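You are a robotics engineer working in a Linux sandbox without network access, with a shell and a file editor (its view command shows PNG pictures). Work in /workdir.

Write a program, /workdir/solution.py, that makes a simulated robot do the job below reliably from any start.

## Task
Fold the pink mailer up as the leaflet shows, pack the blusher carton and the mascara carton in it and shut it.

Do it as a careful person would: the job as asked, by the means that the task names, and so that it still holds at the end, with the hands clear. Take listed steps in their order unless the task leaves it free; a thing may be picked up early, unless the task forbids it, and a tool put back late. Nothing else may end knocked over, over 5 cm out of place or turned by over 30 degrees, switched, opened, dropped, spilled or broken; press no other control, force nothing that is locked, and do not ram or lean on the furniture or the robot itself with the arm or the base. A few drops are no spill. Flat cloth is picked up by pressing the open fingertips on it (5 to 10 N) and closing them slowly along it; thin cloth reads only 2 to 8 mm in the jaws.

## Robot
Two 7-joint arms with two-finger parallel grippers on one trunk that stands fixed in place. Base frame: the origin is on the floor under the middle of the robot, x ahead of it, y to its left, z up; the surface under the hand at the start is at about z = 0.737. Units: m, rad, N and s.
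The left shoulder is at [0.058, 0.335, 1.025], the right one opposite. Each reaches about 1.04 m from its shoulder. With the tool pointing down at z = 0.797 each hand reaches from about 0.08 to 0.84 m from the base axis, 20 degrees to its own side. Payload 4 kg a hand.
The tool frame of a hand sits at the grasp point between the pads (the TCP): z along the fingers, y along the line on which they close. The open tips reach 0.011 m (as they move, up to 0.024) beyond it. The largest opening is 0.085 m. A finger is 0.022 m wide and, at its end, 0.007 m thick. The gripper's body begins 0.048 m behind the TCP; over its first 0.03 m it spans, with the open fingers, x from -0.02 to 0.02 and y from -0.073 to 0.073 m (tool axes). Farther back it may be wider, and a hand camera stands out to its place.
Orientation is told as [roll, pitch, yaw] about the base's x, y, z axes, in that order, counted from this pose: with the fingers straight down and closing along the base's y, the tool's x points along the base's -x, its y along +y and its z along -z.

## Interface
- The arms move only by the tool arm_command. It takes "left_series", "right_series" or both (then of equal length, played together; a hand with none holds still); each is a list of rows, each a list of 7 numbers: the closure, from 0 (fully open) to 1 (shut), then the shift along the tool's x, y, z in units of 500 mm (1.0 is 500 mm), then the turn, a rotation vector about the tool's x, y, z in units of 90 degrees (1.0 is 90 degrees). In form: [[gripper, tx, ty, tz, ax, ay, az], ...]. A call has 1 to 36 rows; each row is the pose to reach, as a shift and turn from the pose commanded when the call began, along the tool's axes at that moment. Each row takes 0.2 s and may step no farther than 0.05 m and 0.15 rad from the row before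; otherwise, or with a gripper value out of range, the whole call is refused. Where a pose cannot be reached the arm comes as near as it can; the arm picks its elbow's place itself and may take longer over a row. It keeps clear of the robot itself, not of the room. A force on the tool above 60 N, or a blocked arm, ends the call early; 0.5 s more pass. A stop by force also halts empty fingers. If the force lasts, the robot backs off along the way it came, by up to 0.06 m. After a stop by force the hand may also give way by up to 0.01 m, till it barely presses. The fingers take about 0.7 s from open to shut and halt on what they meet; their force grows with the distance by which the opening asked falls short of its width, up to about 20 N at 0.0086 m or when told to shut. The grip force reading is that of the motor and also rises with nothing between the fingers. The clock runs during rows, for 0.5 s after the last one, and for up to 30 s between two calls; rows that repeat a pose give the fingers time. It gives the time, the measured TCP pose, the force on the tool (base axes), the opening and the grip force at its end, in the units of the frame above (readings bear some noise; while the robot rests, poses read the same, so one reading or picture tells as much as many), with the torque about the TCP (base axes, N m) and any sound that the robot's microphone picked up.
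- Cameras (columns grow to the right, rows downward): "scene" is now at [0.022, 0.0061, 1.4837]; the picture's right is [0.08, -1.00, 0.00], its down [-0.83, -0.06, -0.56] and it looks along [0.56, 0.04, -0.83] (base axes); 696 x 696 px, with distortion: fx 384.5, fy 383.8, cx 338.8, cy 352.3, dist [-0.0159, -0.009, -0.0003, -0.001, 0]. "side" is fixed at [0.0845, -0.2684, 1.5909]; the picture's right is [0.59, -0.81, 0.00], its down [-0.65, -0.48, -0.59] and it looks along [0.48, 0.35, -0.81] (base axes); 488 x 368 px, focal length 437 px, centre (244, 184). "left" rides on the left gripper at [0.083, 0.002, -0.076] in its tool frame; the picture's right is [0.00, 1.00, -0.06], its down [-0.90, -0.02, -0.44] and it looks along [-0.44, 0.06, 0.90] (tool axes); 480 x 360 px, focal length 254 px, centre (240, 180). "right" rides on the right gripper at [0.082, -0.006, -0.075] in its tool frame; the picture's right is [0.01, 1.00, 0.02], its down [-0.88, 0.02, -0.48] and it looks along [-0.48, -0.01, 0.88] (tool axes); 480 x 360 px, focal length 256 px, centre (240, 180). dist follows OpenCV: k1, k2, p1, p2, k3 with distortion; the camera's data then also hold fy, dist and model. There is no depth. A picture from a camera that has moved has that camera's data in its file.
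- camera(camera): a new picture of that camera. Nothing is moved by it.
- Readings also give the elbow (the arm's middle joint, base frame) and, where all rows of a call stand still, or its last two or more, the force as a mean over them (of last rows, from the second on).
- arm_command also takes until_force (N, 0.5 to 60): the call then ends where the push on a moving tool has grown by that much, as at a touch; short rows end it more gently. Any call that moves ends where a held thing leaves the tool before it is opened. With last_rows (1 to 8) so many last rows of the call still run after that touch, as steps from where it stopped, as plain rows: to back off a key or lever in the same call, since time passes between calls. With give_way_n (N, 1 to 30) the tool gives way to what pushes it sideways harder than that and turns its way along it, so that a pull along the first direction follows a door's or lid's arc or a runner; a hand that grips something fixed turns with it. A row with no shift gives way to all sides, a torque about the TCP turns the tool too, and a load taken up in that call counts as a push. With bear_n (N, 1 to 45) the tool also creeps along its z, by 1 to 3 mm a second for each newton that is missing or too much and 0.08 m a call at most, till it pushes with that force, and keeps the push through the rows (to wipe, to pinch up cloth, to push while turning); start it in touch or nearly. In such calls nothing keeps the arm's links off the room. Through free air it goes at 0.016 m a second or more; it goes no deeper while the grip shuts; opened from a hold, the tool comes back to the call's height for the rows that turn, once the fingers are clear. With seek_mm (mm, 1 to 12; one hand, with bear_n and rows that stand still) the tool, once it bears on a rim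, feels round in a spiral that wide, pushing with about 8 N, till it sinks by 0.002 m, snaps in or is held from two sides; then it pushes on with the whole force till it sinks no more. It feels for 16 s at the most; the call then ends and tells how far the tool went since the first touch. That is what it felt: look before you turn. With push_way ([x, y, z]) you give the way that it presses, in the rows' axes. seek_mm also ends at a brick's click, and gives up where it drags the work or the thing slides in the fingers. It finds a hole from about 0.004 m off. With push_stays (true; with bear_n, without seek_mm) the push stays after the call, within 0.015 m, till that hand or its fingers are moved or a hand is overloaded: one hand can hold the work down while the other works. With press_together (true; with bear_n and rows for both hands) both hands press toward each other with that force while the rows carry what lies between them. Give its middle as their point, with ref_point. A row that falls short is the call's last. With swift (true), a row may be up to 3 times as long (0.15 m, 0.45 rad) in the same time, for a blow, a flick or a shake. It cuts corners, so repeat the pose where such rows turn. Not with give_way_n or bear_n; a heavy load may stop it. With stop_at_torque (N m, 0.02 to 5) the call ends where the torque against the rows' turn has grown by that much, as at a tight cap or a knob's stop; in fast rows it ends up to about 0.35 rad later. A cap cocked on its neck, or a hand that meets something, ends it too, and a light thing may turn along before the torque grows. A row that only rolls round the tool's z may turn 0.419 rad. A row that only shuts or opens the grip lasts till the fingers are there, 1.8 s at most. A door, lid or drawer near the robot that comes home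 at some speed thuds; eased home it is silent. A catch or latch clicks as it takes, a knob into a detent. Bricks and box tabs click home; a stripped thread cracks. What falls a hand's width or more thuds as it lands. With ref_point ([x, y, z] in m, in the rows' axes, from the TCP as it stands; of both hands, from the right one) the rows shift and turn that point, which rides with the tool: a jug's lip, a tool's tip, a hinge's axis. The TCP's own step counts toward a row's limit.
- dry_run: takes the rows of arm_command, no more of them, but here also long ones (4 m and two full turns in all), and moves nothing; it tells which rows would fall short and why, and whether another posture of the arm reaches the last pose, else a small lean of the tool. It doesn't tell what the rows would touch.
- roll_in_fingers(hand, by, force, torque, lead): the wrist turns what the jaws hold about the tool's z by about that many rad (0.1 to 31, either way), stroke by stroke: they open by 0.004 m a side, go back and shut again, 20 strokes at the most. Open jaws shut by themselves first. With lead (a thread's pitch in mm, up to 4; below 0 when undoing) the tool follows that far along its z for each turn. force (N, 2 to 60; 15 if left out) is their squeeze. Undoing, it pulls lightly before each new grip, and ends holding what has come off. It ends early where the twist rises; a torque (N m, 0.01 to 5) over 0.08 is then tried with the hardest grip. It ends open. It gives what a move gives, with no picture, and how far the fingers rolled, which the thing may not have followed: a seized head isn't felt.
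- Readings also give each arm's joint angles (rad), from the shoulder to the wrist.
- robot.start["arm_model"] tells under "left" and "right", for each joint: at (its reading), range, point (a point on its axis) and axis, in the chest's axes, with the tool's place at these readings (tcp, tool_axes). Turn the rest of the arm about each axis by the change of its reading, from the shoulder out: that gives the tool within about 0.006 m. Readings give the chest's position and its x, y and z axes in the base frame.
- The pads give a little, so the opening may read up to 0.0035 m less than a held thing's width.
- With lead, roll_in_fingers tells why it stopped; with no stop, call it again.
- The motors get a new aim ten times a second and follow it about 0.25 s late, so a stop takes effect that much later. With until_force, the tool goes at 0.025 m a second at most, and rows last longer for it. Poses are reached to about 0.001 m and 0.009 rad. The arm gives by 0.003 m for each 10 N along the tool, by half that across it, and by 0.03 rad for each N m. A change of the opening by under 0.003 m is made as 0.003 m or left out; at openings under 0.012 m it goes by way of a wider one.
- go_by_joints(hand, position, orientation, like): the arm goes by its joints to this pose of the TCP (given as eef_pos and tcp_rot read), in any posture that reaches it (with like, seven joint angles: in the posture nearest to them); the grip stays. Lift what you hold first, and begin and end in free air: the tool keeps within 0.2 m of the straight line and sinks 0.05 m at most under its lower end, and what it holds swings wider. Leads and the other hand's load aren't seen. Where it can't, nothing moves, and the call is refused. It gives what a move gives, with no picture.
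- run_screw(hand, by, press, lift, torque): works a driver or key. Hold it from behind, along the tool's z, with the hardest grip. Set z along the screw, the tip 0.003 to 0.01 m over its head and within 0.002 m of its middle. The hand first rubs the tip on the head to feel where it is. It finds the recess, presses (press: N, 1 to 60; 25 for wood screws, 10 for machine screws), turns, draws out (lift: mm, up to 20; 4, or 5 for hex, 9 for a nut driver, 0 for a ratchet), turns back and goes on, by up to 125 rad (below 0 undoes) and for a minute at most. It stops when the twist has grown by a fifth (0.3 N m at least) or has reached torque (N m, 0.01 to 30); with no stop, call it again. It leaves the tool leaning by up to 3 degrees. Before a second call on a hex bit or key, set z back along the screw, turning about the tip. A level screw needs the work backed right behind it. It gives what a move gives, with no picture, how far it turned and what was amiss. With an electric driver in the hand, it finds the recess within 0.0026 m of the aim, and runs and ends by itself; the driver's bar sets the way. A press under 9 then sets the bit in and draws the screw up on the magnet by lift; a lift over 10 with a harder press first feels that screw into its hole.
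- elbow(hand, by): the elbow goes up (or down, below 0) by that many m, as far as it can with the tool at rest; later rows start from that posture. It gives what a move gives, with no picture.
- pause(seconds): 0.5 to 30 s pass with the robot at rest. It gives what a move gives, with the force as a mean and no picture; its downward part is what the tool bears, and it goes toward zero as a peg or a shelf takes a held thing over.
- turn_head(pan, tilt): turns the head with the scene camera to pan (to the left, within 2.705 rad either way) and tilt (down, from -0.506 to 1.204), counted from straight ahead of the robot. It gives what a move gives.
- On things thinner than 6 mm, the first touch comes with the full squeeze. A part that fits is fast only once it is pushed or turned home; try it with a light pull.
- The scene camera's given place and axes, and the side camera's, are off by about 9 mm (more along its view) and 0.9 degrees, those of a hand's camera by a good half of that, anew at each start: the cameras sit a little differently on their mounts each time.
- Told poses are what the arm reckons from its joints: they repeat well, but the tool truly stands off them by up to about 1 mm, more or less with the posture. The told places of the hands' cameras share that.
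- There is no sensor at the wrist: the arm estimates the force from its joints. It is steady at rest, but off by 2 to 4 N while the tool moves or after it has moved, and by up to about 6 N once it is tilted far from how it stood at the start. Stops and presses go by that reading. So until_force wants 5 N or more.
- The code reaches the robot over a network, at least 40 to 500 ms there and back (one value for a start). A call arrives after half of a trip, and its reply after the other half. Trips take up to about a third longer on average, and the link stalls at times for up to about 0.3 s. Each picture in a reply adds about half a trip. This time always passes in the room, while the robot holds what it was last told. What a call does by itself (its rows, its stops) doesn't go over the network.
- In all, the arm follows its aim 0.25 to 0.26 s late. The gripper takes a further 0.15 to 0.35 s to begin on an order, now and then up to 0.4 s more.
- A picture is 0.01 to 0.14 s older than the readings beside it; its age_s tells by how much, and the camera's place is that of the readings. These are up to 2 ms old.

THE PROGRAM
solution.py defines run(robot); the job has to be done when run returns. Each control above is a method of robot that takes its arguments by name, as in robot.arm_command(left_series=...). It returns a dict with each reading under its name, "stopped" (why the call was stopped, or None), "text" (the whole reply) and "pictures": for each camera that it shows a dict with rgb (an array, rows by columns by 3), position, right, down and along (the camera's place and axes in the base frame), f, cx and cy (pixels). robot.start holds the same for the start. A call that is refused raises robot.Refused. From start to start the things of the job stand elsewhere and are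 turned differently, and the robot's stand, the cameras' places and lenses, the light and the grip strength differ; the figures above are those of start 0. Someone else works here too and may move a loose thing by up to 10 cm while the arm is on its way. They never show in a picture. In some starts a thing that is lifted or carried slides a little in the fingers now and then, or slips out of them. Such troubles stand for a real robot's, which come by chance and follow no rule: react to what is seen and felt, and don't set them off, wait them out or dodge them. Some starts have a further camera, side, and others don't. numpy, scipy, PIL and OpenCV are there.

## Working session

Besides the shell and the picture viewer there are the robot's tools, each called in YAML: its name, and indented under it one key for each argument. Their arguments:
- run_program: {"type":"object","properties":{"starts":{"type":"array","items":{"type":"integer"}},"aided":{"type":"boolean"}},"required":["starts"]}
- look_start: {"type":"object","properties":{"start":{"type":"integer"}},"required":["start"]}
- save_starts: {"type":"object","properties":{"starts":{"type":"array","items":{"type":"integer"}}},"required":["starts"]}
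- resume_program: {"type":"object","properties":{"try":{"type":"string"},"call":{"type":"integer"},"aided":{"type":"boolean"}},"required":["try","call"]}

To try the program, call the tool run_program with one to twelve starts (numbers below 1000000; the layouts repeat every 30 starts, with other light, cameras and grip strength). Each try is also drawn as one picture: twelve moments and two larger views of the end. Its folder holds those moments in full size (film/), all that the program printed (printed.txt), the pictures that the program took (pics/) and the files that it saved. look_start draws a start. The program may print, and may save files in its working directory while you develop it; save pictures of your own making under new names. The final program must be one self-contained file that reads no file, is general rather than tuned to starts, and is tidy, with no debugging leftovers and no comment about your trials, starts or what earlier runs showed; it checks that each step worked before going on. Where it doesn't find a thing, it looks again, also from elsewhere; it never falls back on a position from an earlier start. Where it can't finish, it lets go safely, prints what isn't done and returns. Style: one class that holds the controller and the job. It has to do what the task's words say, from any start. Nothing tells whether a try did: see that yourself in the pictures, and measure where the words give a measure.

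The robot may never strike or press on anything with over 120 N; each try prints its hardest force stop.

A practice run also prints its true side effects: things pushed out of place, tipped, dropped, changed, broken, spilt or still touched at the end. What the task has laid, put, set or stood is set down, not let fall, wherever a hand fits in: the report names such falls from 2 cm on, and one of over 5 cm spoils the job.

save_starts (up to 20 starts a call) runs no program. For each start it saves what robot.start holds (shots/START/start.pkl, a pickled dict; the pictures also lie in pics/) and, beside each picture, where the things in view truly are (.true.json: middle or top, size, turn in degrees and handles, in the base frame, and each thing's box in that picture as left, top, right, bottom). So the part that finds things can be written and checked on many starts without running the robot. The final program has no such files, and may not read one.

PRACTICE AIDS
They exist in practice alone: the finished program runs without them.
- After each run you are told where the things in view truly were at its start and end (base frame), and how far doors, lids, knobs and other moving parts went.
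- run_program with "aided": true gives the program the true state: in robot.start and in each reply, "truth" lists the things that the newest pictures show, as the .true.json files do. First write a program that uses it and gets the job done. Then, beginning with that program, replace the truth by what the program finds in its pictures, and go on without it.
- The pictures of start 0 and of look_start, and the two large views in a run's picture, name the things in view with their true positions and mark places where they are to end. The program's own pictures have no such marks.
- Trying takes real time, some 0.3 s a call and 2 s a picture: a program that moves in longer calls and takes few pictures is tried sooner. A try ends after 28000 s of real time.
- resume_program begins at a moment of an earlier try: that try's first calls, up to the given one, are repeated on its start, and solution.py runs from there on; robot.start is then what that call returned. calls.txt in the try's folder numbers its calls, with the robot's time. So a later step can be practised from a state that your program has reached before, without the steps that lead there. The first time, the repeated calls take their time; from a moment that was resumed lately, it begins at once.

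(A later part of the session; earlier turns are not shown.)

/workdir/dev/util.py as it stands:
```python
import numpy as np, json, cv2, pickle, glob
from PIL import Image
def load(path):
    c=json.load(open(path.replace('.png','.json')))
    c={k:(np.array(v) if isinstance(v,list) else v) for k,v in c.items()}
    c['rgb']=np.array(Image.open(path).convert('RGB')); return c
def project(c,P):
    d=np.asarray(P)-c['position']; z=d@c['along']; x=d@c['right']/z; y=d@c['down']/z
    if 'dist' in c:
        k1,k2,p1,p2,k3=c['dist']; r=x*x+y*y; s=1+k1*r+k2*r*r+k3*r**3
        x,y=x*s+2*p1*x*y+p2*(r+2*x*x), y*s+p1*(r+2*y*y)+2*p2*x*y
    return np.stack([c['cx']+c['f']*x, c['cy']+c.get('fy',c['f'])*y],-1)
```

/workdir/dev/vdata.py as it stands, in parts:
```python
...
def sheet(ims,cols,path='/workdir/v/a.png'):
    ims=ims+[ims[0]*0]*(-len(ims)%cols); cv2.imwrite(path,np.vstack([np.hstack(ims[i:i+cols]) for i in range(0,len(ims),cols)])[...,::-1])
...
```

```bash
cd /workdir && cat src/d_ctrl.py src/g_pack.py src/h_top.py dev/aided.py dev/m_full.py dev/cfg.py
```

```text
class MailerPacker:
    """The controller and the job. A step that goes wrong raises RuntimeError."""

    def __init__(self, robot):
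        self.robot = robot
        self.readings = robot.start
        self.aim = {hand: self.measured(hand) for hand in HANDS}
        self.clicks = 0
        self.box = {"x": 420.0, "y": 0.0, "z": 740.0, "yaw": 0.0, **dict.fromkeys(HINGES, 0.0)}
        self.cartons = {}
        self.mounts = {camera: np.zeros(6) for camera in ("scene",) + HANDS}

    # ---------------------------------------------------------------- moving

    def call(self, control, **arguments):
        reply = getattr(self.robot, control)(**arguments)
        if "left_eef_pos" in reply:
            self.readings = reply
        self.clicks += len(re.findall(r"heard:.*click", reply["text"]))
        return reply

    def measured(self, hand):
        """TCP, rotation and jaw gap in the base frame."""
        rotation = Rotation.from_euler("xyz", self.readings[hand + "_tcp_rot"]).as_matrix() @ TOOL_DOWN
        gap = np.clip(self.readings[hand + "_gripper_width"] * 1000, 0, OPEN)
        return vec(*self.readings[hand + "_eef_pos"]) * 1000, rotation, gap

    def box_frame(self, hand):
        return vec(self.box["x"], self.box["y"], self.box["z"]), yawed(self.box["yaw"]) @ MIRROR[hand]

    def to_base(self, hand, hand_pose):
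        origin, axes = self.box_frame(hand)
        tcp, rotation, gap = drawn_back(hand_pose, tip_reach(hand_pose[2]))
        return origin + axes @ tcp, axes @ rotation @ MIRROR[hand], gap

    def to_box(self, hand, tcp_pose):
        origin, axes = self.box_frame(hand)
        tip, rotation, gap = drawn_back(tcp_pose, -tip_reach(tcp_pose[2]))
        return axes.T @ (tip - origin), axes.T @ rotation @ MIRROR[hand], gap

    def aimed(self, hand):
        return self.to_box(hand, self.aim[hand])

    def reached(self, hand):
        return self.to_box(hand, self.measured(hand))

    def load(self, hand):
        """How hard the hand bears down, in N."""
        return self.readings[hand + "_force"][2]

    def rows_along(self, paths, step, turn):
        """Cuts the hands' paths into short steps that stay in time and sink slowly near the work."""
        last = {hand: self.aimed(hand) for hand in paths}
        rows = {hand: [] for hand in paths}
        for index in range(max(map(len, paths.values()))):
            goal = {hand: path[min(index, len(path) - 1)] for hand, path in paths.items()}
            twist = {hand: Rotation.from_matrix(last[hand][1].T @ goal[hand][1]).as_rotvec() for hand in paths}
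            count = 1
            for hand in paths:
                count = max(count, np.linalg.norm(goal[hand][0] - last[hand][0]) / step,
                            np.degrees(np.linalg.norm(twist[hand])) / turn, abs(goal[hand][2] - last[hand][2]) / 20)
            stride, part = 1 / np.ceil(count - 1e-6), 0.0
            while part < 1 - 1e-6:
                advance = min(stride, 1 - part)
                for hand in paths:
                    drop = lowest(last[hand]) - lowest(goal[hand])
                    if drop > 10:
                        advance = min(advance, max(10, lowest(last[hand]) - part * drop - SLOW_BELOW) / drop)
                part += advance
                for hand in paths:
                    (tip, rotation, gap), end = last[hand], goal[hand]
                    rows[hand].append(self.to_base(hand, (tip + (end[0] - tip) * part,
                                                          rotation @ cv2.Rodrigues(twist[hand] * part)[0],
                                                          gap + (end[2] - gap) * part)))
            last = goal
        return rows

    def series(self, hand, rows):
        start, axes, _ = self.aim[hand]
        return [np.r_[np.clip(1 - gap / OPEN, 0, 1), axes.T @ (tcp - start) / 500,
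                      Rotation.from_matrix(axes.T @ rotation).as_rotvec() / (np.pi / 2)].tolist()
                for tcp, rotation, gap in rows]

    def follow(self, paths, step=38, turn=8, carrying=False, **options):
        """Plays the hands' paths together. Returns False where a touch or a lost load ended them."""
        rows = self.rows_along(paths, step, turn)
        while any(rows.values()):
            batch = {hand: rest[:36] for hand, rest in rows.items()}
            reply = self.call("arm_command", **options,
                              **{hand + "_series": self.series(hand, part) for hand, part in batch.items()})
            stop = reply["stopped"]
            short = [hand for hand in batch if hand + " hand out of reach" in reply["text"]]
            ended = re.search(r"row (\d+)", reply["text"]) if stop or short else None
            done = int(ended.group(1)) if ended else 36
            self.aim.update({hand: part[:done][-1] for hand, part in batch.items()})
            rows = {hand: rest[done:] for hand, rest in rows.items()}
            if stop:
                rows = {hand: [self.aim[hand]] + rows.get(hand, []) for hand in HANDS}
                self.adopt_measured(HANDS)
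                # A panel that swings off the pads also counts as a lost load and slackens both hands.
                lost = "left the tool" in stop
                if lost and carrying or "as was asked" in stop:
                    return False
                if not lost:
                    raise RuntimeError(stop)
            elif short:
                missed = max(np.linalg.norm(self.reached(hand)[0] - self.aimed(hand)[0]) for hand in short)
                self.adopt_measured(short)
                if missed > 15:
                    raise RuntimeError("a hand could not reach its pose")
            if (stop or short) and any(rows.values()):
                rows = self.rows_along({hand: [self.to_box(hand, row) for row in rest]
                                        for hand, rest in rows.items()}, 40, 8.5)
        return True

    def adopt_measured(self, hands=HANDS):
        for hand in hands:
            self.aim[hand] = self.measured(hand)[:2] + (self.aim[hand][2],)

    def move(self, hand, *path, **options):
        return self.follow({hand: path}, **options)

    def move_both(self, *path, **options):
        return self.follow(dict.fromkeys(HANDS, path), **options)

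    def set_gap(self, hand, gap):
        """Works the jaws with the TCP at rest and returns the gap that they reach."""
        self.move(hand, *[with_gap(self.aimed(hand), gap)] * 4)
        return self.measured(hand)[2]

    def wait(self, seconds):
        self.call("pause", seconds=seconds)

    def withdraw(self, hands=HANDS, goal=None):
        """Draws the hands out of the work along their fingers and takes them to where they watch it."""
        goal = goal or pose((0, 190, 190), tool(35), 0)
        paths = {}
        for hand in hands:
            if self.measured(hand)[2] > self.aim[hand][2] + 2.2:
                self.set_gap(hand, min(OPEN, self.measured(hand)[2] + 25))
            now = shifted(self.aimed(hand), z=max(0, self.load(hand) - 4) / 2)
            paths[hand] = [now, drawn_back(now, max(0, 90 - lowest(now)) / abs(now[1][2, 2])), goal]
        self.follow(paths)


    # ---------------------------------------------------------------- packing

    def over_carton(self, hand, name, height, gap):
        """The pose over a carton in which the jaws close across the mascara or along the blusher."""
        carton = self.cartons[name]
        origin, axes = self.box_frame(hand)
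        u, v, _ = axes.T @ (vec(carton["x"], carton["y"], 0) - origin)
        along = axes.T @ yawed(carton["yaw"])[:, 0]
        spin = np.degrees(np.arctan2(along[1], along[0])) + (0 if name == "mascara" else 90)
        return pose((u, v, height), tool(spin=(spin + 14) % 180 - 14), gap)

    def pick_carton(self, hand, name):
        span = self.cartons[name]["width" if name == "mascara" else "length"]
        wide = min(OPEN, span + 30)
        self.move(hand, self.over_carton(hand, name, 130, wide), self.over_carton(hand, name, 60, wide))
        self.look_at_carton(hand, name)
        self.move(hand, self.over_carton(hand, name, 35, wide))
        if not self.move(hand, self.over_carton(hand, name, GRIP_HEIGHT + tip_reach(span) - tip_reach(wide), wide),
                         step=5, until_force=8):
            raise RuntimeError(f"the fingers landed on the {name}")
        for gap in np.arange(span + 3, span - 10, -3.05):
            if self.set_gap(hand, gap) > gap + 2:
                return
        raise RuntimeError(f"the fingers missed the {name}")

    def place_carton(self, hand, name, u):
        gap = self.aimed(hand)[2]
        goal = pose((u, 0, GRIP_HEIGHT + 3), tool(spin=90 if name == "mascara" else 0), gap)
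        lifted = shifted(self.aimed(hand), z=15)
        beside = shifted(goal, -30 - u, 195, 12)
        if not self.move(hand, lifted, beside, shifted(beside, z=66), shifted(goal, -30 - u, 0, 78), shifted(goal, z=72),
                         step=22, carrying=True):
            raise RuntimeError(f"the {name} slipped out of the fingers")
        self.note("carried", [hand])
        self.move(hand, goal, step=5, until_force=8, carrying=True)
        self.note("down", [hand])
        self.set_gap(hand, min(OPEN, self.measured(hand)[2] + 8))
        self.move(hand, shifted(self.aimed(hand), z=25), step=8)
        self.move(hand, shifted(self.aimed(hand), z=55))

    def push_back(self, hand, start, end):
        """Pushes what lies in the box towards the back wall with the sides of both fingers."""
        pusher = pose((start - 11, 0, 7), tool(), 50)
        self.move(hand, shifted(pusher, z=85), shifted(pusher, z=30))
        if self.move(hand, pusher, step=5, until_force=8):
            self.move(hand, shifted(pusher, end - start), step=5)
        self.move(hand, shifted(self.aimed(hand), -4, 0, 4), shifted(self.aimed(hand), -8, 0, 85))

    # ---------------------------------------------------------------- the job

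    def ready_arms(self):
        """Lifts the hands clear of everything and brings both arms into their working posture."""
        self.follow({hand: [shifted(self.aimed(hand), z=max(0, 1090 - self.aim[hand][0][2]))] for hand in HANDS})
        for hand in HANDS:
            self.call("go_by_joints", hand=hand, position=(MIRROR[hand] @ (0.4, 0.3, 1.09)).tolist(),
                      orientation=[0.0, 0.0, 0.0], like=POSTURE)
        self.adopt_measured()

    def slide_blank(self, x, y):
        """Presses both hands on the blank, which also tells the table's height, and slides it straight."""
        touch = pose((-5, 120, 3), tool(spin=abs(self.box["yaw"])), 0)
        self.move_both(shifted(touch, z=90), shifted(touch, z=25))
        self.confirm_box()
        self.move_both(shifted(touch, z=12))
        self.move_both(shifted(touch, z=-7), step=4)
        self.note("pressed")
        if min(map(self.load, HANDS)) < 5:
            raise RuntimeError("the fingers did not reach the blank")
        self.box["z"] += np.mean([self.reached(hand)[0][2] for hand in HANDS]) - 3
        start, goal = dict(self.box), {"x": x, "y": y, "yaw": 0.0}
        stations = []
        for part in np.linspace(0, 1, 7):
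            self.box.update({key: start[key] + (goal[key] - start[key]) * part for key in goal})
            stations.append({hand: self.to_base(hand, shifted(touch, z=-5)) for hand in HANDS})
        self.follow({hand: [self.to_box(hand, station[hand]) for station in stations] for hand in HANDS}, step=10)
        self.follow({hand: [shifted(self.aimed(hand), *(self.aimed(hand)[0] - self.reached(hand)[0])[:2] * 1.5)]
                     for hand in HANDS})
        self.note("slid")
        self.move_both(shifted(touch, z=-4), shifted(touch, z=20))


import pickle, traceback, builtins
NAMES={'front':'front wall','back':'back wall','lid':'lid','flap':'tuck flap'}
for s_ in HANDS: NAMES.update({f'{s_} front ear':f'{s_} front ear',f'{s_} back ear':f'{s_} back ear',f'{s_} wing':f'{s_} lid wing',f'{s_} outer':f'{s_} outer wall',f'{s_} top':f'{s_} wall top',f'{s_} inner':f'{s_} inner wall'})
def short(k): return {'front':'F','back':'B','lid':'LID','flap':'T'}.get(k) or k[0]+''.join(w[0].upper() for w in k.split()[1:])
def log(*a):
    with open('log.txt','a') as f: builtins.print(*a,file=f)
np.set_printoptions(precision=0,suppress=True,linewidth=200)
def ints(a): return '['+' '.join(f'{x:.0f}' for x in a)+']'
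class Logged(MailerPacker):
    def __init__(s,robot):
        s.n=0; s.hist=[]; s.truth={}; s.shown={}; s.tag=''
        if 'left_eef_pos' not in robot.start: robot.start=robot.pause(seconds=0.5)
        super().__init__(robot); s.take(robot.start,'start',{})
    def take(s,r,control,a):
        for t in r.get('truth') or []: s.truth[t['name']]=dict(t,n=s.n)
        s.hist.append(dict({k:v for k,v in r.items() if k!='pictures'},n=s.n,control=control,tag=s.tag,camera=a.get('camera'),box=dict(s.box)))
    def call(s,control,**a):
        r=super().call(control,**a); s.n+=1; s.take(r,control,a)
        if control!='camera':
            extra=[l[:110] for l in r['text'].split('\n') if not l.startswith(('t:','left_','right_','chest','head','left joints','right joints','stops so far'))]
            if extra and control=='arm_command': log('   !',s.n,extra)
            with open('trace.txt','a') as f: builtins.print(f'#{s.n} t{r["t"]:.0f} {s.tag}',*[s.handtext(h) for h in HANDS],s.state('trace'),file=f)
        return r
    def handtext(s,h):
        p,R,g=s.reached(h); return f"{h[0].upper()}{ints(p)} g{g:.1f}/{s.readings[h+'_gripper_force']:.0f} f{ints(s.box_frame(h)[1].T@s.readings[h+'_force'])}"
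    def true_box(s):
        m=s.truth['pink mailer']; b={'x':m['centre'][0]*1000,'y':m['centre'][1]*1000,'yaw':(m['yaw']+90+90)%180-90}
        b.update({k:s.truth['pink mailer '+v]['now'] for k,v in NAMES.items() if 'pink mailer '+v in s.truth}); return b
    def state(s,key='log'):
        if 'pink mailer' not in s.truth: return ''
        b=s.true_box(); shown=s.shown.setdefault(key,{})
        new={k:b[k] for k in NAMES if k in b and abs(b[k]-shown.get(k,0))>2.5}; shown.update(new); m=s.truth['pink mailer']
        return ' '.join(f'{short(k)}={a:.0f}' for k,a in new.items())+f" |off {ints([b[k]-s.box[k] for k in ('x','y','yaw')])}"+(f" tilt{m['tilt']}" if m['tilt'] else '')
    def carton_text(s):
        b=s.true_box(); out=''
        for k in ('mascara','blusher'):
            t=s.truth.get(k+' carton')
            if t: out+=f" {k}{ints(yawed(-b['yaw'])@(vec(*t['centre'])*1000-(b['x'],b['y'],s.box['z'])))}y{t['yaw']-b['yaw']:.0f}t{t['tilt']}"
        return out
    def note(s,tag,hands=HANDS): log(f'#{s.n} t{s.readings["t"]:.0f} {tag}',*[s.handtext(h) for h in hands],s.state())
    def save(s): pickle.dump(s.hist,open('hist.pkl','wb'))
class Aided(Logged):
    def look(s,cams=('scene',)+HANDS):
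        for c in cams: s.call('camera',camera=c)
        s.note('look '+s.tag,[]); s.box.update(s.true_box())
        for k in ('mascara','blusher'):
            t=s.truth.get(k+' carton')
            if t: s.cartons[k]=dict(x=t['centre'][0]*1000,y=t['centre'][1]*1000,yaw=t['yaw'],length=t['size'][0]*1000,width=t['size'][1]*1000)
    def confirm_box(s): s.look(HANDS)
    def look_at_carton(s,hand,name): s.look([hand])
    def pack(s):
        s.tag='mascara'; s.pick_carton('left','mascara'); s.note('picked',['left']); s.place_carton('left','mascara',0); s.look(['left']); log(s.carton_text())
        s.push_back('left',-17,22); s.look(['left']); log(s.carton_text()); s.withdraw(); s.look()
        s.tag='blusher'; s.pick_carton('right','blusher'); s.note('picked',['right']); s.place_carton('right','blusher',18-s.cartons['blusher']['width']/2); s.look(['right']); log(s.carton_text())
        s.withdraw(); s.look()
def run(robot):
    c=Aided(robot)
    try: main(c)
    except Exception as e:
        log('FAILED',c.tag,traceback.format_exc()[-300:] if not isinstance(e,RuntimeError) else e); c.note('at'); c.call('camera',camera='scene')
    finally: c.save()
def steps(c):
    near='left' if c.box['y']>0 else 'right'; far=OTHER[near]
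    def ears(h): c.hold_base(OTHER[h]); c.fold_ear(h,-1); c.fold_ear(h,1)
    def square(h):
        c.hold_base(OTHER[h])
        for end,k in ((1,'back'),(-1,'front')):
            if c.box[k]<85: c.square_wall(h,end); c.note('sq',[])
    def side(h,hold): hold(OTHER[h]); c.raise_side_wall(h); c.note('raised',[]); c.roll_inner_wall(h)
    def out():
        if c.box['x']<385 or abs(c.box['yaw'])>5: c.slide_blank(max(c.box['x'],395),c.box['y'])
    return [('back',lambda:c.fold_back_wall(near)),('out',out),('front',lambda:c.fold_front_wall(far)),('ears1',lambda:ears(near)),('ears2',lambda:ears(far)),
      ('square',lambda:square(near)),('side1',lambda:side(far,c.hold_base)),('side2',lambda:side(near,c.hold_side_wall)),
      ('wing1',lambda:c.fold_wing(near)),('wing2',lambda:c.fold_wing(far)),('flap',lambda:c.fold_flap(near)),('pack',c.pack),('tuck',lambda:c.tuck_lid(near))]
def main(c):
    if FROM is None:
        c.box['z']=c.truth['pink mailer']['foot_top_z'][0]*1000; c.box.update(c.true_box())
        c.tag='ready'; c.ready_arms(); c.look()
        for i,view in enumerate((pose((0,130,200),tool(),0),pose((40,200,170),tool(30,0,90),0),pose((0,190,190),tool(35),0))):
            c.tag=f'view{i}'; c.box['yaw']=0; c.move_both(view); c.look()
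        c.tag='slide'; mid=vec(c.box['x'],c.box['y'],0)+yawed(c.box['yaw'])@(50,0,0); z=c.box['z']
        y=np.clip(np.clip(mid[1],-50,50),c.cartons['blusher']['y']+215,c.cartons['mascara']['y']-215)
        c.slide_blank(min(mid[0]-50,520),y); log('dz',c.box['z']-z); c.withdraw(); c.look()
    else:
        c.look(['scene']); c.box['z']=Z; c.withdraw(); c.look()
    go=FROM is None
    for name,f in steps(c):
        go=go or name==FROM
        if go: c.tag=name; n=c.n; f()
        if go and c.n>n and name!='pack': c.withdraw(); c.look()
        if name==TO: break
    log(c.carton_text(),'clicks',c.clicks)
FROM=None;TO=None
```

```bash
cd /workdir && cat src/f_job.py; cat /tmp/t.py; cat dev/vdata.py
```

```text
    # ---------------------------------------------------------------- holding the box

    def press(self, hands, spot, force):
        """Presses down on a spot from just above it; a stretched arm gives more and has to go deeper."""
        self.follow(dict.fromkeys(hands, [shifted(spot, z=-force / 2.5)]), step=5)
        if min(map(self.load, hands)) < force / 4:
            raise RuntimeError("a hand found nothing to press on")
        missing = {hand: force - self.load(hand) for hand in hands if self.load(hand) < force - 3}
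        if missing:
            self.follow({hand: [shifted(self.aimed(hand), z=-missing[hand] / 1.7)] for hand in missing}, step=5)

    def bear_down(self, hand, hold, force, above):
        self.move(hand, above)
        self.confirm_box()
        self.move(hand, shifted(hold, z=14))
        self.press([hand], hold, force)

    def hold_base(self, hand):
        hold = pose((10, 92, 3.5), tool(0, -3), OPEN)
        self.bear_down(hand, hold, 20, shifted(hold, z=100))

    def hold_side_wall(self, hand, u=0, back=-3):
        hold = pose((u, 85, 42), tool(0, back), 36)
        self.move(hand, shifted(hold, v=20, z=70), shifted(hold, z=45))
        self.confirm_box()
        self.move(hand, hold)
        if not 6 < self.set_gap(hand, 0) < 13:
            raise RuntimeError("the holding hand missed the side wall")
        self.move(hand, shifted(self.aimed(hand), z=-4))

    def hold_wall_top(self, hand):
        hold = pose((-30, 85.5, 63), tool(30), 30, (0, -15, 0))
        self.bear_down(hand, hold, 30, shifted(hold, v=25, z=66))

    # ---------------------------------------------------------------- folding

    def catch_edge(self, hand, edge, outwards, corner, rolled, roll):
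        """Presses an inner pad on a flat panel's edge and rolls it, so that it takes the edge up."""
        def at(offset, angle, height):
            return grounded(pose(vec(*edge) + offset * outwards, rolled(angle), OPEN, corner), height)

        self.move(hand, at(7, 0, 14))
        self.move(hand, at(7, 0, -0.5), at(-8, 0, -0.5), step=5)
        if (self.reached(hand)[0] - at(0, 0, 0)[0]) @ outwards > 3.5:
            # The pad has met the table's own edge.
            self.move(hand, at(12, 0, -0.5), at(12, 0, 2), at(-8, 0, 2), step=5)
        self.move(hand, *[at(-8, angle, 0) for angle in (8, 16, 24, roll)], turn=8.4)

    def fold_back_wall(self, hand):
        pad = -OPEN / 2
        hold = pose((-34, 50, 5.5), tool(0, -14), OPEN)
        self.follow({hand: [pose((170, 86, 90), tool(0, 3, 90, 14), OPEN)], OTHER[hand]: [shifted(hold, z=90)]})
        self.bear_down(OTHER[hand], hold, 22, shifted(hold, z=80))
        self.catch_edge(hand, (207, 84, 0), vec(cosd(19.6), sind(19.6), 0), (11, pad, 0),
                        lambda roll: tool(roll, 3 + roll / 10, 90, 14), 30)
        lift = [pose(lid_point(wall, lid, 87.5, 100, -1.5) - vec(press, 0, 9),
                     tool(30, 6, 90, 3 + np.degrees(np.arctan(0.355 * cosd(lid)))), OPEN, (-11, pad, 0))
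                for wall, lid, press in ((6, 10, 6), (12, 20, 6), (19, 30, 5), (33, 45, 4), (48, 60, 3),
                                         (63, 75, 2), (75, 87, 0), (84, 96, 0))]
        grip = tool(30, 0, 90)
        self.move(hand, *lift, *[pose(lid_point(86, 93, 56, 102, -2), grip, gap, (0, -gap / 2, 0))
                                 for gap in (85, 85, 75, 65, 55, 45, 35, 25, 15, 15)], step=11)

        def by_lid(wall, lid=90, gap=0):
            return pose(lid_point(wall, lid, 56, 102), grip, gap)

        self.move(hand, *[by_lid(88)] * 3)
        if self.measured(hand)[2] < 1.2:
            raise RuntimeError("the lid did not come up between the fingers")
        self.move(hand, *map(by_lid, (110, 125, 135, 145, 152, 158)), step=7)
        self.wait(20)
        self.move(hand, *map(by_lid, (145, 135, 120, 105)), step=9)
        self.move(hand, *[by_lid(100, 80, 80)] * 2, shifted(by_lid(100, 80, 80), 10, 40, 70), step=15)

    def fold_front_wall(self, hand):
        pad = OPEN / 2
        hold = pose((27, 32, 5.5), tool(30, -4), 0)
        self.follow({hand: [pose((-70, 100, 180), tool(0, -3, 90, 5), OPEN), pose((-80, 30, 80), tool(0, -3, 90, 5), OPEN)],
                     OTHER[hand]: [shifted(hold, -15, 70, 150), shifted(hold, 0, 30, 80)]})
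        self.bear_down(OTHER[hand], hold, 26, shifted(hold, 0, 15, 60))
        self.catch_edge(hand, (-114, 16, 0), vec(-1, 0, 0), (11, pad, 0),
                        lambda roll: tool(roll, -3 - roll / 10, 90, 5), 28)
        lean = tool(28, -6, 90, -4)

        def outside(angle, along):
            return chain((-51.5, 35, 1.5), (along, 180 - angle), (1.5, 270 - angle))

        def push(angle):
            return pose(outside(angle, 50), lean, 20, (-11, 10, 0))

        self.move(hand, *[pose(outside(angle, 62.5) + vec(press, 0, -9), lean, OPEN, (-11, pad, 0))
                          for angle, press in ((12, 8), (25, 8), (40, 8), (55, 7), (70, 6))], step=8)
        self.set_gap(hand, 20)
        self.move(hand, *map(push, (115, 130, 140, 150, 159)), step=8)
        self.wait(20)
        self.move(hand, *map(push, (148, 135, 120, 105, 90)), shifted(push(80), -5, 0, 30),
                  shifted(push(80), -10, 20, 60), step=14)

    def sweep(self, hand, hinge, inwards, lean, height, lever, peak, seconds):
        """Sweeps a panel that stands out to the side round its hinge, far enough for it to stay square."""
        def touch(angle):
            along = vec(0, cosd(angle), 0) + inwards * sind(angle)
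            normal = vec(0, sind(angle), 0) - inwards * cosd(angle)
            tip = hinge + along * (lever + 4 * max(0, 1 - angle / 90)) + normal * (1.5 + tip_extent(lean, 0, normal))
            return pose((tip[0], tip[1], height or tip[2]), lean, 0)

        self.move(hand, *map(touch, np.linspace(0, peak, 11)), step=13)
        self.wait(seconds)
        self.move(hand, *map(touch, (140, 120, 100, 80, 60)), step=20)

    def fold_ear(self, hand, end):
        """End is 1 for the back wall's ear and -1 for the front wall's."""
        lean = tool(45, -4 if end > 0 else 8)
        self.move(hand, pose((end * 70, 165, 85), lean, 0), pose((end * 95, 155, 38), lean, 0),
                  pose((end * 95, 122, 19), lean, 0), step=30)
        self.sweep(hand, vec(end * 52, 84.7, 17), vec(-end, 0, 0), lean, 17, 33, 155, 3)
        self.move(hand, shifted(self.aimed(hand), v=30, z=70))

    def square_wall(self, hand, end):
        """Takes a folded ear and pulls its wall upright by it."""
        def by_ear(wall, gap):
            ear = chain((51.5, 85.5, 1.5), (30, wall), (30, wall + 90)) * (end, 1, 1)
            return with_gap(pose(ear, tool(0, -6 - end * (wall - 80)), 44), gap)

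        self.move(hand, shifted(by_ear(80, 44), z=50), by_ear(80, 44))
        if self.set_gap(hand, 0) < 1.2:
            raise RuntimeError("an ear is not folded in")
        self.move(hand, by_ear(93, 0), turn=4)
        self.set_gap(hand, 44)
        self.move(hand, shifted(self.aimed(hand), z=55))

    def raise_side_wall(self, hand):
        pad = OPEN / 2
        self.move(hand, pose((-18, 186, 90), tool(3, 0, 0, 5), OPEN))
        self.catch_edge(hand, (-33, 220, 0), vec(0, 1, 0), (11, pad, 0),
                        lambda roll: tool(3 + roll / 10, roll, 0, 5), 28)

        def push(outer, fold, out, gap=28, back=0):
            return pose(side_point(outer, fold, 51, -25), tool(out, back), gap, (0, gap / 2, 0))

        lift = [pose(side_point(outer, fold, 62.3, -14) - vec(0, press, 9), tool(6, back, 0, -back / 7), OPEN, (-11, pad, 0))
                for outer, fold, press, back in ((2, 8, 8, 28), (5, 15, 7, 28), (8, 28, 6, 28), (10, 42, 5, 28),
                                                 (12, 55, 3, 22), (13, 68, 1, 14))]
        self.move(hand, *lift, push(20, 76, 8, OPEN, 7), push(35, 78, 12, OPEN), push(50, 78, 15, OPEN), step=10)
        self.set_gap(hand, 28)
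        self.move(hand, push(80, 82, 20), push(90, 85, 24), push(92, 98, 24), push(92, 112, 24), step=8)
        self.wait(4)
        self.move(hand, push(85, 90, 24), push(70, 75, 24), push(55, 60, 24),
                  shifted(push(48, 55, 24), v=10, z=30), step=20)

    def roll_inner_wall(self, hand):
        def leading(v, z, gap=60):
            return pose((0, v, z), tool(30), gap, (0, -gap / 2, 0))

        def astride(out, depth, gap, v=91):
            return pose((0, v, 65), tool(out), gap, (0, max(gap, 9) / 2, -depth))

        self.move(hand, leading(150, 130), leading(145, 88), step=25)
        self.move(hand, leading(110, 92), leading(75, 85), leading(50, 72), leading(50, 72),
                  *[leading(50, 72, gap) for gap in np.repeat((56, 52, 48, 44, 40), 2)], step=10)
        self.move(hand, *[astride(out, 15, 40) for out in (22, 15, 7, 0)],
                  *[astride(0, depth, gap) for depth, gap in ((18, 36), (22, 32), (28, 28)) for _ in range(2)],
                  astride(0, 48, 28), step=6, turn=4)
        self.move(hand, *[astride(0, 50, 0, 89.5)] * 3)
        self.set_gap(hand, 30)
        top = pose((0, 83, 66.5), tool(), 0)
        self.move(hand, pose((0, 85, 85), tool(), 30), *[shifted(top, z=18)] * 2, shifted(top, z=10))
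        self.move(hand, shifted(top, z=-9), step=4)
        self.move(hand, shifted(top, z=30))

    def raise_lid(self, hand):
        """Pushes the lid up from behind so that it rests nearly upright, where the hands reach it."""
        def behind(lid):
            return pose(lid_point(90, lid, 157, 30, -1.5), tool(12, -10, 90), 62, (0, -31, -20))

        start = behind(self.box["back"] + self.box["lid"] - 7)
        self.hold_side_wall(OTHER[hand], -20, -8)
        self.move(hand, shifted(start, 0, 110, 70), shifted(start, z=65), start)
        self.move(hand, *map(behind, (70, 82, 93)), step=12)
        self.wait(2)
        self.move(hand, behind(80), behind(68), shifted(behind(68), z=55), shifted(behind(68), 0, 110, 60), step=20)

    def pinch_lid(self, hand, along):
        lid = self.box["back"] + self.box["lid"]
        grip = pose(lid_point(self.box["back"], lid, along, 48), tool(25, 90 - lid, 90), 50)
        clear = drawn_back(grip, 175 - along)
        self.move(hand, shifted(clear, v=60), clear)
        self.move(hand, grip, step=15)
        if not 1.2 < self.set_gap(hand, 0) < 6:
            raise RuntimeError("the fingers missed the lid")
        return clear

    def fold_wing(self, hand):
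        clear = self.pinch_lid(OTHER[hand], 87)
        lid = self.box["back"] + self.box["lid"]
        hinge, inwards = lid_point(self.box["back"], lid, 58, 77), vec(-sind(lid), 0, cosd(lid))
        behind = pose(hinge + vec(0, 38, 0) - 36 * inwards, tool(45), 0)
        self.move(hand, shifted(behind, v=60, z=20), behind)
        self.sweep(hand, hinge, inwards, tool(45), None, 36, 162, 4)
        self.move(hand, shifted(self.aimed(hand), v=60, z=10))
        self.set_gap(OTHER[hand], 50)
        self.move(OTHER[hand], clear, shifted(clear, v=70, z=10))

    def fold_flap(self, hand):
        rest = self.box["back"] + self.box["lid"]

        def by_flap(lid, fold, gap=0):
            return pose(flap_point(lid, fold, 22, 48), tool(25, 90 - lid - fold, 90), gap)

        self.hold_side_wall(OTHER[hand], -20, -8)
        self.pinch_lid(hand, 124)
        self.move(hand, *[by_flap(rest + (38 - rest) * part, 86 * part) for part in np.linspace(0.1, 1, 10)])
        self.wait(4)
        self.move(hand, *[by_flap(38 + 15 * part, 86 - 38 * part) for part in np.linspace(0.25, 1, 4)])
        self.set_gap(hand, 60)
        self.move(hand, drawn_back(self.aimed(hand), 60))

    def tuck_lid(self, hand):
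        gap, v = 62, -8

        def on_flap(lid, fold, forwards=0):
            outer = FINGER if lid + fold < 180 else 0
            return pose(flap_point(lid, fold, 36 + outer, v, -1.5), tool(8, -forwards, 90), gap, (0, gap / 2 + outer, 0))

        def on_lid(u, z):
            return pose((u, v, z), tool(8, 0, 90), gap, (0, -gap / 2, 0))

        start = on_flap(self.box["back"] + self.box["lid"], self.box["flap"], 10)
        self.hold_wall_top(OTHER[hand])
        self.move(hand, shifted(start, 0, 110, 60), shifted(start, 20, 0, 50), shifted(start, 20))
        self.move(hand, *[on_flap(*stage) for stage in ((75, 60, 5), (95, 68), (115, 80), (130, 98), (140, 112, 2),
                                                        (147, 119, 7), (152, 119, 12), (156, 117, 15))], step=11)
        self.move(hand, on_lid(0, 80), on_lid(-25, 88), step=7)
        self.withdraw([OTHER[hand]])
        self.move(hand, on_lid(-30, 72), on_lid(-31, 58), step=4)
        self.wait(5)
        self.move(hand, on_lid(-32, 80), step=8)

import sys; sys.path.insert(0,'/workdir/dev')
from vdata import *
K=('x','y','yaw'); ims=[]
for d in sorted(glob.glob('/workdir/runs/034*')):
    L=looks(d); s=pickle.load(open(f'/workdir/v/cal_{d.split("/")[-1]}.pkl','rb')); near='left' if L[5]['box']['y']>0 else 'right'; far=OTHER[near]; print(d)
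    ears=lambda h:{h+' front ear':85,h+' back ear':85}; side=lambda h:{h+' outer':90,h+' top':92,h+' inner':87}
    E={'back':{'back':87,'lid':-28,'left back ear':-26,'right back ear':-26},'front':{'front':88,'left front ear':-20,'right front ear':-20},'ears1':ears(near),'ears2':ears(far),'square':{'front':89,'back':89},'side1':side(far),'side2':side(near),'wing1':{near+' wing':92},'wing2':{far+' wing':92},'flap':{'lid':-33,'flap':48},'tuck':{'lid':91,'flap':88}}
    for l in L[4:]:
        if len(l['files'])<3: continue
        t=time.time(); vs=views_of(l,s); tr=l['truth']; e=E.get(l['tag'],{})
        if l['tag'] in('slide','out'): s.update({k:l['box'][k] for k in K})
        s.update(e); tray=min(s['left outer'],s['right outer'])>80
        if tray: s.update(front=89,back=89)
        loose=[k for k in HINGES if k in('lid','flap') or 'wing' in k or (not tray and ('front' in k or 'back' in k))]
        s,q=track_box(vs,s,e,loose)
        print(' ',l['tag'],f1(s[k]-tr[k] for k in K),f'q{q:.2f}',' '.join(f'{short(k)}:{s[k]:.0f}/{tr[k]:.0f}' for k in HINGES if abs(s[k]-tr[k])>3),f'{time.time()-t:.1f}s')
        if d.endswith('16') and l['tag'] in('ears2','flap'): ims+=[overlay(v,box_faces,s,2,(320,280)) for v in vs]
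sheet(ims,3)
"""Looks saved by runs, with the truth."""
import sys,glob,pickle,os,time; sys.path.insert(0,'/workdir/dev')
from util import load
exec(''.join(open(f).read() for f in sorted(glob.glob('/workdir/src/[a-h]_*.py'))))
_a=open('/workdir/dev/aided.py').read(); exec(_a[:_a.index('class Logged')])
def true_state(T):
    m=T['pink mailer']; b={'x':m['centre'][0]*1000,'y':m['centre'][1]*1000,'z':(m['centre'][2]+sum(m['foot_top_z']))/3*1000-1.5,'yaw':(m['yaw']+180)%180-90,**dict.fromkeys(HINGES,0.)}
    b.update({k:T['pink mailer '+v]['now'] for k,v in NAMES.items() if 'pink mailer '+v in T}); return b
def hands_of(r):
    return {h:(vec(*r[h+'_eef_pos'])*1000,Rotation.from_euler('xyz',r[h+'_tcp_rot']).as_matrix()@TOOL_DOWN,np.clip(r[h+'_gripper_width']*1000,0,85),vec(*r[h+'_elbow'])*1000) for h in HANDS}
ZERO={(c,i):0. for c in ('scene','left','right') for i in range(6)}
def looks(d):
    H=pickle.load(open(d+'/hist.pkl','rb')); files=[f for f in sorted(glob.glob(d+'/pics/*.png')) if not os.path.basename(f).startswith('000')]
    out=[]; T={}; prev=None
    for r in H:
        for t in r.get('truth') or []: T[t['name']]=t
        if 'left_eef_pos' in r: rd=r
        if r['control']=='camera':
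            f=files.pop(0); assert r['camera'] in f,(f,r['camera'])
            if prev!='camera' or any(r['camera'] in g for g in out[-1]['files']): out.append(dict(tag=r['tag'],n=r['n'],files=[],readings=rd,box=r['box']))
            out[-1]['files'].append(f); out[-1]['T']=dict(T)
            if T: out[-1]['truth']=true_state(T)
        prev=r['control']
    return out
def views_of(L,mounts=ZERO):
    vs=[dict(load(f),camera=f.split('_')[-1][:-4]) for f in L['files']]
    for v in vs: v['clear']=clear_of_hands(v,mounts,hands_of(L['readings']))
    return vs
def overlay(v,shape,state,S=2,size=(300,240),ev=False):
    im=(255*(v['rgb']/255)**0.7).astype(np.uint8) if not ev else np.repeat(np.uint8(np.clip(v['evidence']*160+50,0,255))[...,None],3,2)
    im[v['clear']==0,2]=200; P=outlines(v,shape,state); w,n=silhouette(v,P); pts=w@np.vstack(P)
    im=cv2.resize(im,None,fx=S,fy=S,interpolation=cv2.INTER_CUBIC)
    for p in pts: cv2.circle(im,tuple(np.round((p+0.5)*S*8-4).astype(int).tolist()),8,(0,255,0),-1,cv2.LINE_AA,3)
    V=np.vstack(P); c=np.clip((V.min(0)+V.max(0))/2-np.array(size)/2,0,np.array(v['rgb'].shape[1::-1])-size).astype(int)*S
    return im[c[1]:c[1]+size[1]*S,c[0]:c[0]+size[0]*S]
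def sheet(ims,cols,path='/workdir/v/a.png'):
    ims=ims+[ims[0]*0]*(-len(ims)%cols); cv2.imwrite(path,np.vstack([np.hstack(ims[i:i+cols]) for i in range(0,len(ims),cols)])[...,::-1])
def f1(a): return '['+' '.join(f'{x:.1f}' for x in a)+']'
```

```bash
cd /workdir && sed -i "s/s=pickle.load(open(f'\/workdir\/v\/cal_{d.split(\"\/\")\[-1\]}.pkl','rb'));/s={**dict.fromkeys(HINGES,0.),**pickle.load(open(f'\/workdir\/v\/cal_{d.split(\"\/\")[-1]}.pkl','rb'))};/" /tmp/t.py && cp /tmp/t.py dev/t_track.py && time python dev/t_track.py
```

```text
/workdir/runs/034_start13
  slide [-0.3 0.4 0.3] q0.99  0.4s
  back [-0.5 0.2 -0.0] q0.99  0.9s
  front [0.3 0.1 0.1] q0.98  0.7s
  ears1 [0.2 0.1 0.1] q0.98 lFE:-3/0 0.6s
  ears2 [-0.0 -0.3 0.1] q0.98  0.6s
/workdir/runs/034_start16
  slide [-0.1 0.1 0.5] q0.99  0.4s
  back [0.3 -0.1 -0.0] q0.99  0.8s
  out [0.1 0.5 0.2] q0.99  0.4s
  front [0.0 0.6 -0.2] q0.98  0.7s
  ears1 [0.8 0.7 -0.2] q0.98  0.6s
  ears2 [0.7 0.7 -0.1] q0.96 lFE:83/86 rFE:84/87 0.6s
  square [1.1 0.4 -0.3] q0.99 F:103/91 lFE:83/86 rFE:84/87 0.5s
  side1 [1.3 -0.1 -0.2] q0.99 F:100/90 lFE:83/86 rBE:86/89 0.6s
  side2 [1.2 0.4 0.2] q0.97 lFE:83/89 lBE:86/89 rBE:86/89 0.5s
  wing1 [1.3 0.1 0.1] q0.97 T:-4/0 lFE:83/90 lBE:86/89 rBE:86/89 0.3s
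  wing2 [0.9 0.7 0.4] q0.96 LID:-27/-30 T:-5/0 lFE:83/90 lBE:86/90 rBE:86/89 0.4s
  flap [0.7 1.3 0.6] q0.96 LID:-31/-34 lFE:83/90 lBE:86/90 rBE:86/90 0.5s
  mascara [0.3 0.6 0.5] q0.96 lFE:83/89 lBE:86/89 rBE:86/89 0.3s
  blusher [0.2 0.7 0.5] q0.96 lFE:83/89 lBE:86/89 rBE:86/89 0.3s
  tuck [0.4 1.0 0.2] q0.96 LID:104/92 lFE:83/89 lBE:86/90 rBE:86/90 0.5s
/workdir/runs/034_start2
  slide [-0.4 -0.2 -0.3] q0.99  0.3s
  back [0.3 0.2 0.3] q0.96 rFE:-4/0 0.8s
  out [-0.2 0.5 0.2] q0.95 rFE:-3/0 0.3s
  front [0.3 -0.1 0.2] q0.91 F:103/88 lFE:-17/-13 0.6s
  ears1 [-0.2 -0.0 0.2] q0.91 F:105/82 0.5s
  ears2 [0.1 0.1 0.1] q0.95 F:106/82 0.5s
  square [-0.0 0.8 0.3] q0.93 F:83/88 0.5s
  side1 [0.1 0.8 0.4] q0.91 lBE:88/85 rFE:85/89 rT:92/88 rI:87/91 0.6s
  side2 [1.0 0.7 0.1] q0.90 lFE:86/89 rFE:85/89 rT:92/87 rI:87/92 0.5s
/workdir/runs/034_start8
  slide [-1.1 0.9 0.2] q0.98  0.4s
  back [-1.1 0.5 -0.3] q0.98 lFE:-4/0 0.8s
  out [-0.8 1.2 -0.0] q0.94 B:84/88 lFE:-4/0 0.4s
  front [-0.8 1.0 -0.3] q0.94  0.7s
  ears1 [-0.8 1.1 -0.2] q0.95 rFE:84/87 0.6s
  ears2 [-1.4 1.2 -0.3] q0.89 rFE:83/87 0.6s
  square [-0.6 0.8 0.1] q0.93 F:103/91 rFE:83/87 0.5s
  side1 [-0.9 0.7 -0.2] q0.90 F:101/87 rFE:83/87 0.6s
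  side2 [-0.5 -0.1 -0.5] q0.86 rFE:83/89 rBE:86/89 0.5s
  wing1 [-0.5 0.2 -0.4] q0.87 rFE:83/89 rBE:86/89 0.4s
  wing2 [-0.3 -0.2 -0.3] q0.88 T:-3/0 rFE:83/89 rBE:86/89 0.4s
  flap [-0.5 0.6 -0.3] q0.92 rFE:83/89 rBE:86/90 0.5s
  mascara [0.1 0.4 -0.1] q0.91 rFE:83/89 rBE:86/89 0.3s
real	0m22.366s
user	0m22.093s
sys	0m0.199s
```

```bash
cd /workdir && cat dev/util.py dev/mont.py && python - <<'E'
import sys; sys.path.insert(0,'dev')
from vdata import *
ims=[]
for i in range(12):
    v=load(f'shots/{i}/pics/000_scene.png') if os.path.exists(f'shots/{i}/pics/000_scene.png') else load(glob.glob(f'shots/{i}/pics/*scene.png')[0])
    ims.append(v['rgb'][180:520,80:600])
sheet(ims,3)
E
ls shots/0 shots/0/pics
```

```text
import numpy as np, json, cv2, pickle, glob
from PIL import Image
def load(path):
    c=json.load(open(path.replace('.png','.json')))
    c={k:(np.array(v) if isinstance(v,list) else v) for k,v in c.items()}
    c['rgb']=np.array(Image.open(path).convert('RGB')); return c
def project(c,P):
    d=np.asarray(P)-c['position']; z=d@c['along']; x=d@c['right']/z; y=d@c['down']/z
    if 'dist' in c:
        k1,k2,p1,p2,k3=c['dist']; r=x*x+y*y; s=1+k1*r+k2*r*r+k3*r**3
        x,y=x*s+2*p1*x*y+p2*(r+2*x*x), y*s+p1*(r+2*y*y)+2*p2*x*y
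    return np.stack([c['cx']+c['f']*x, c['cy']+c.get('fy',c['f'])*y],-1)
import sys,glob
from PIL import Image, ImageDraw
# usage: mont.py out cols scale files...
out,cols,scale=sys.argv[1],int(sys.argv[2]),float(sys.argv[3]); fs=sys.argv[4:]
ims=[]
for f in fs:
    crop=None
    if '@' in f:
        f,c=f.split('@'); crop=tuple(map(int,c.split(',')))
    im=Image.open(f).convert('RGB')
    if crop: im=im.crop(crop)
    im=im.point(lambda v:int(255*(v/255)**0.7))
    im=im.resize((int(im.width*scale),int(im.height*scale)),Image.LANCZOS)
    ImageDraw.Draw(im).text((3,3),f.split('/')[-1],fill=(255,255,0))
    ims.append(im)
w=max(i.width for i in ims);h=max(i.height for i in ims)
W=Image.new('RGB',(w*cols,h*((len(ims)+cols-1)//cols)))
for i,im in enumerate(ims): W.paste(im,(i%cols*w,i//cols*h))
W.save(out)
shots/0:
pics
start.pkl

shots/0/pics:
000_left.json
000_left.png
000_left.true.json
000_right.json
000_right.png
000_right.true.json
000_scene.json
000_scene.png
000_scene.true.json
000_side.json
000_side.png
000_side.true.json
```

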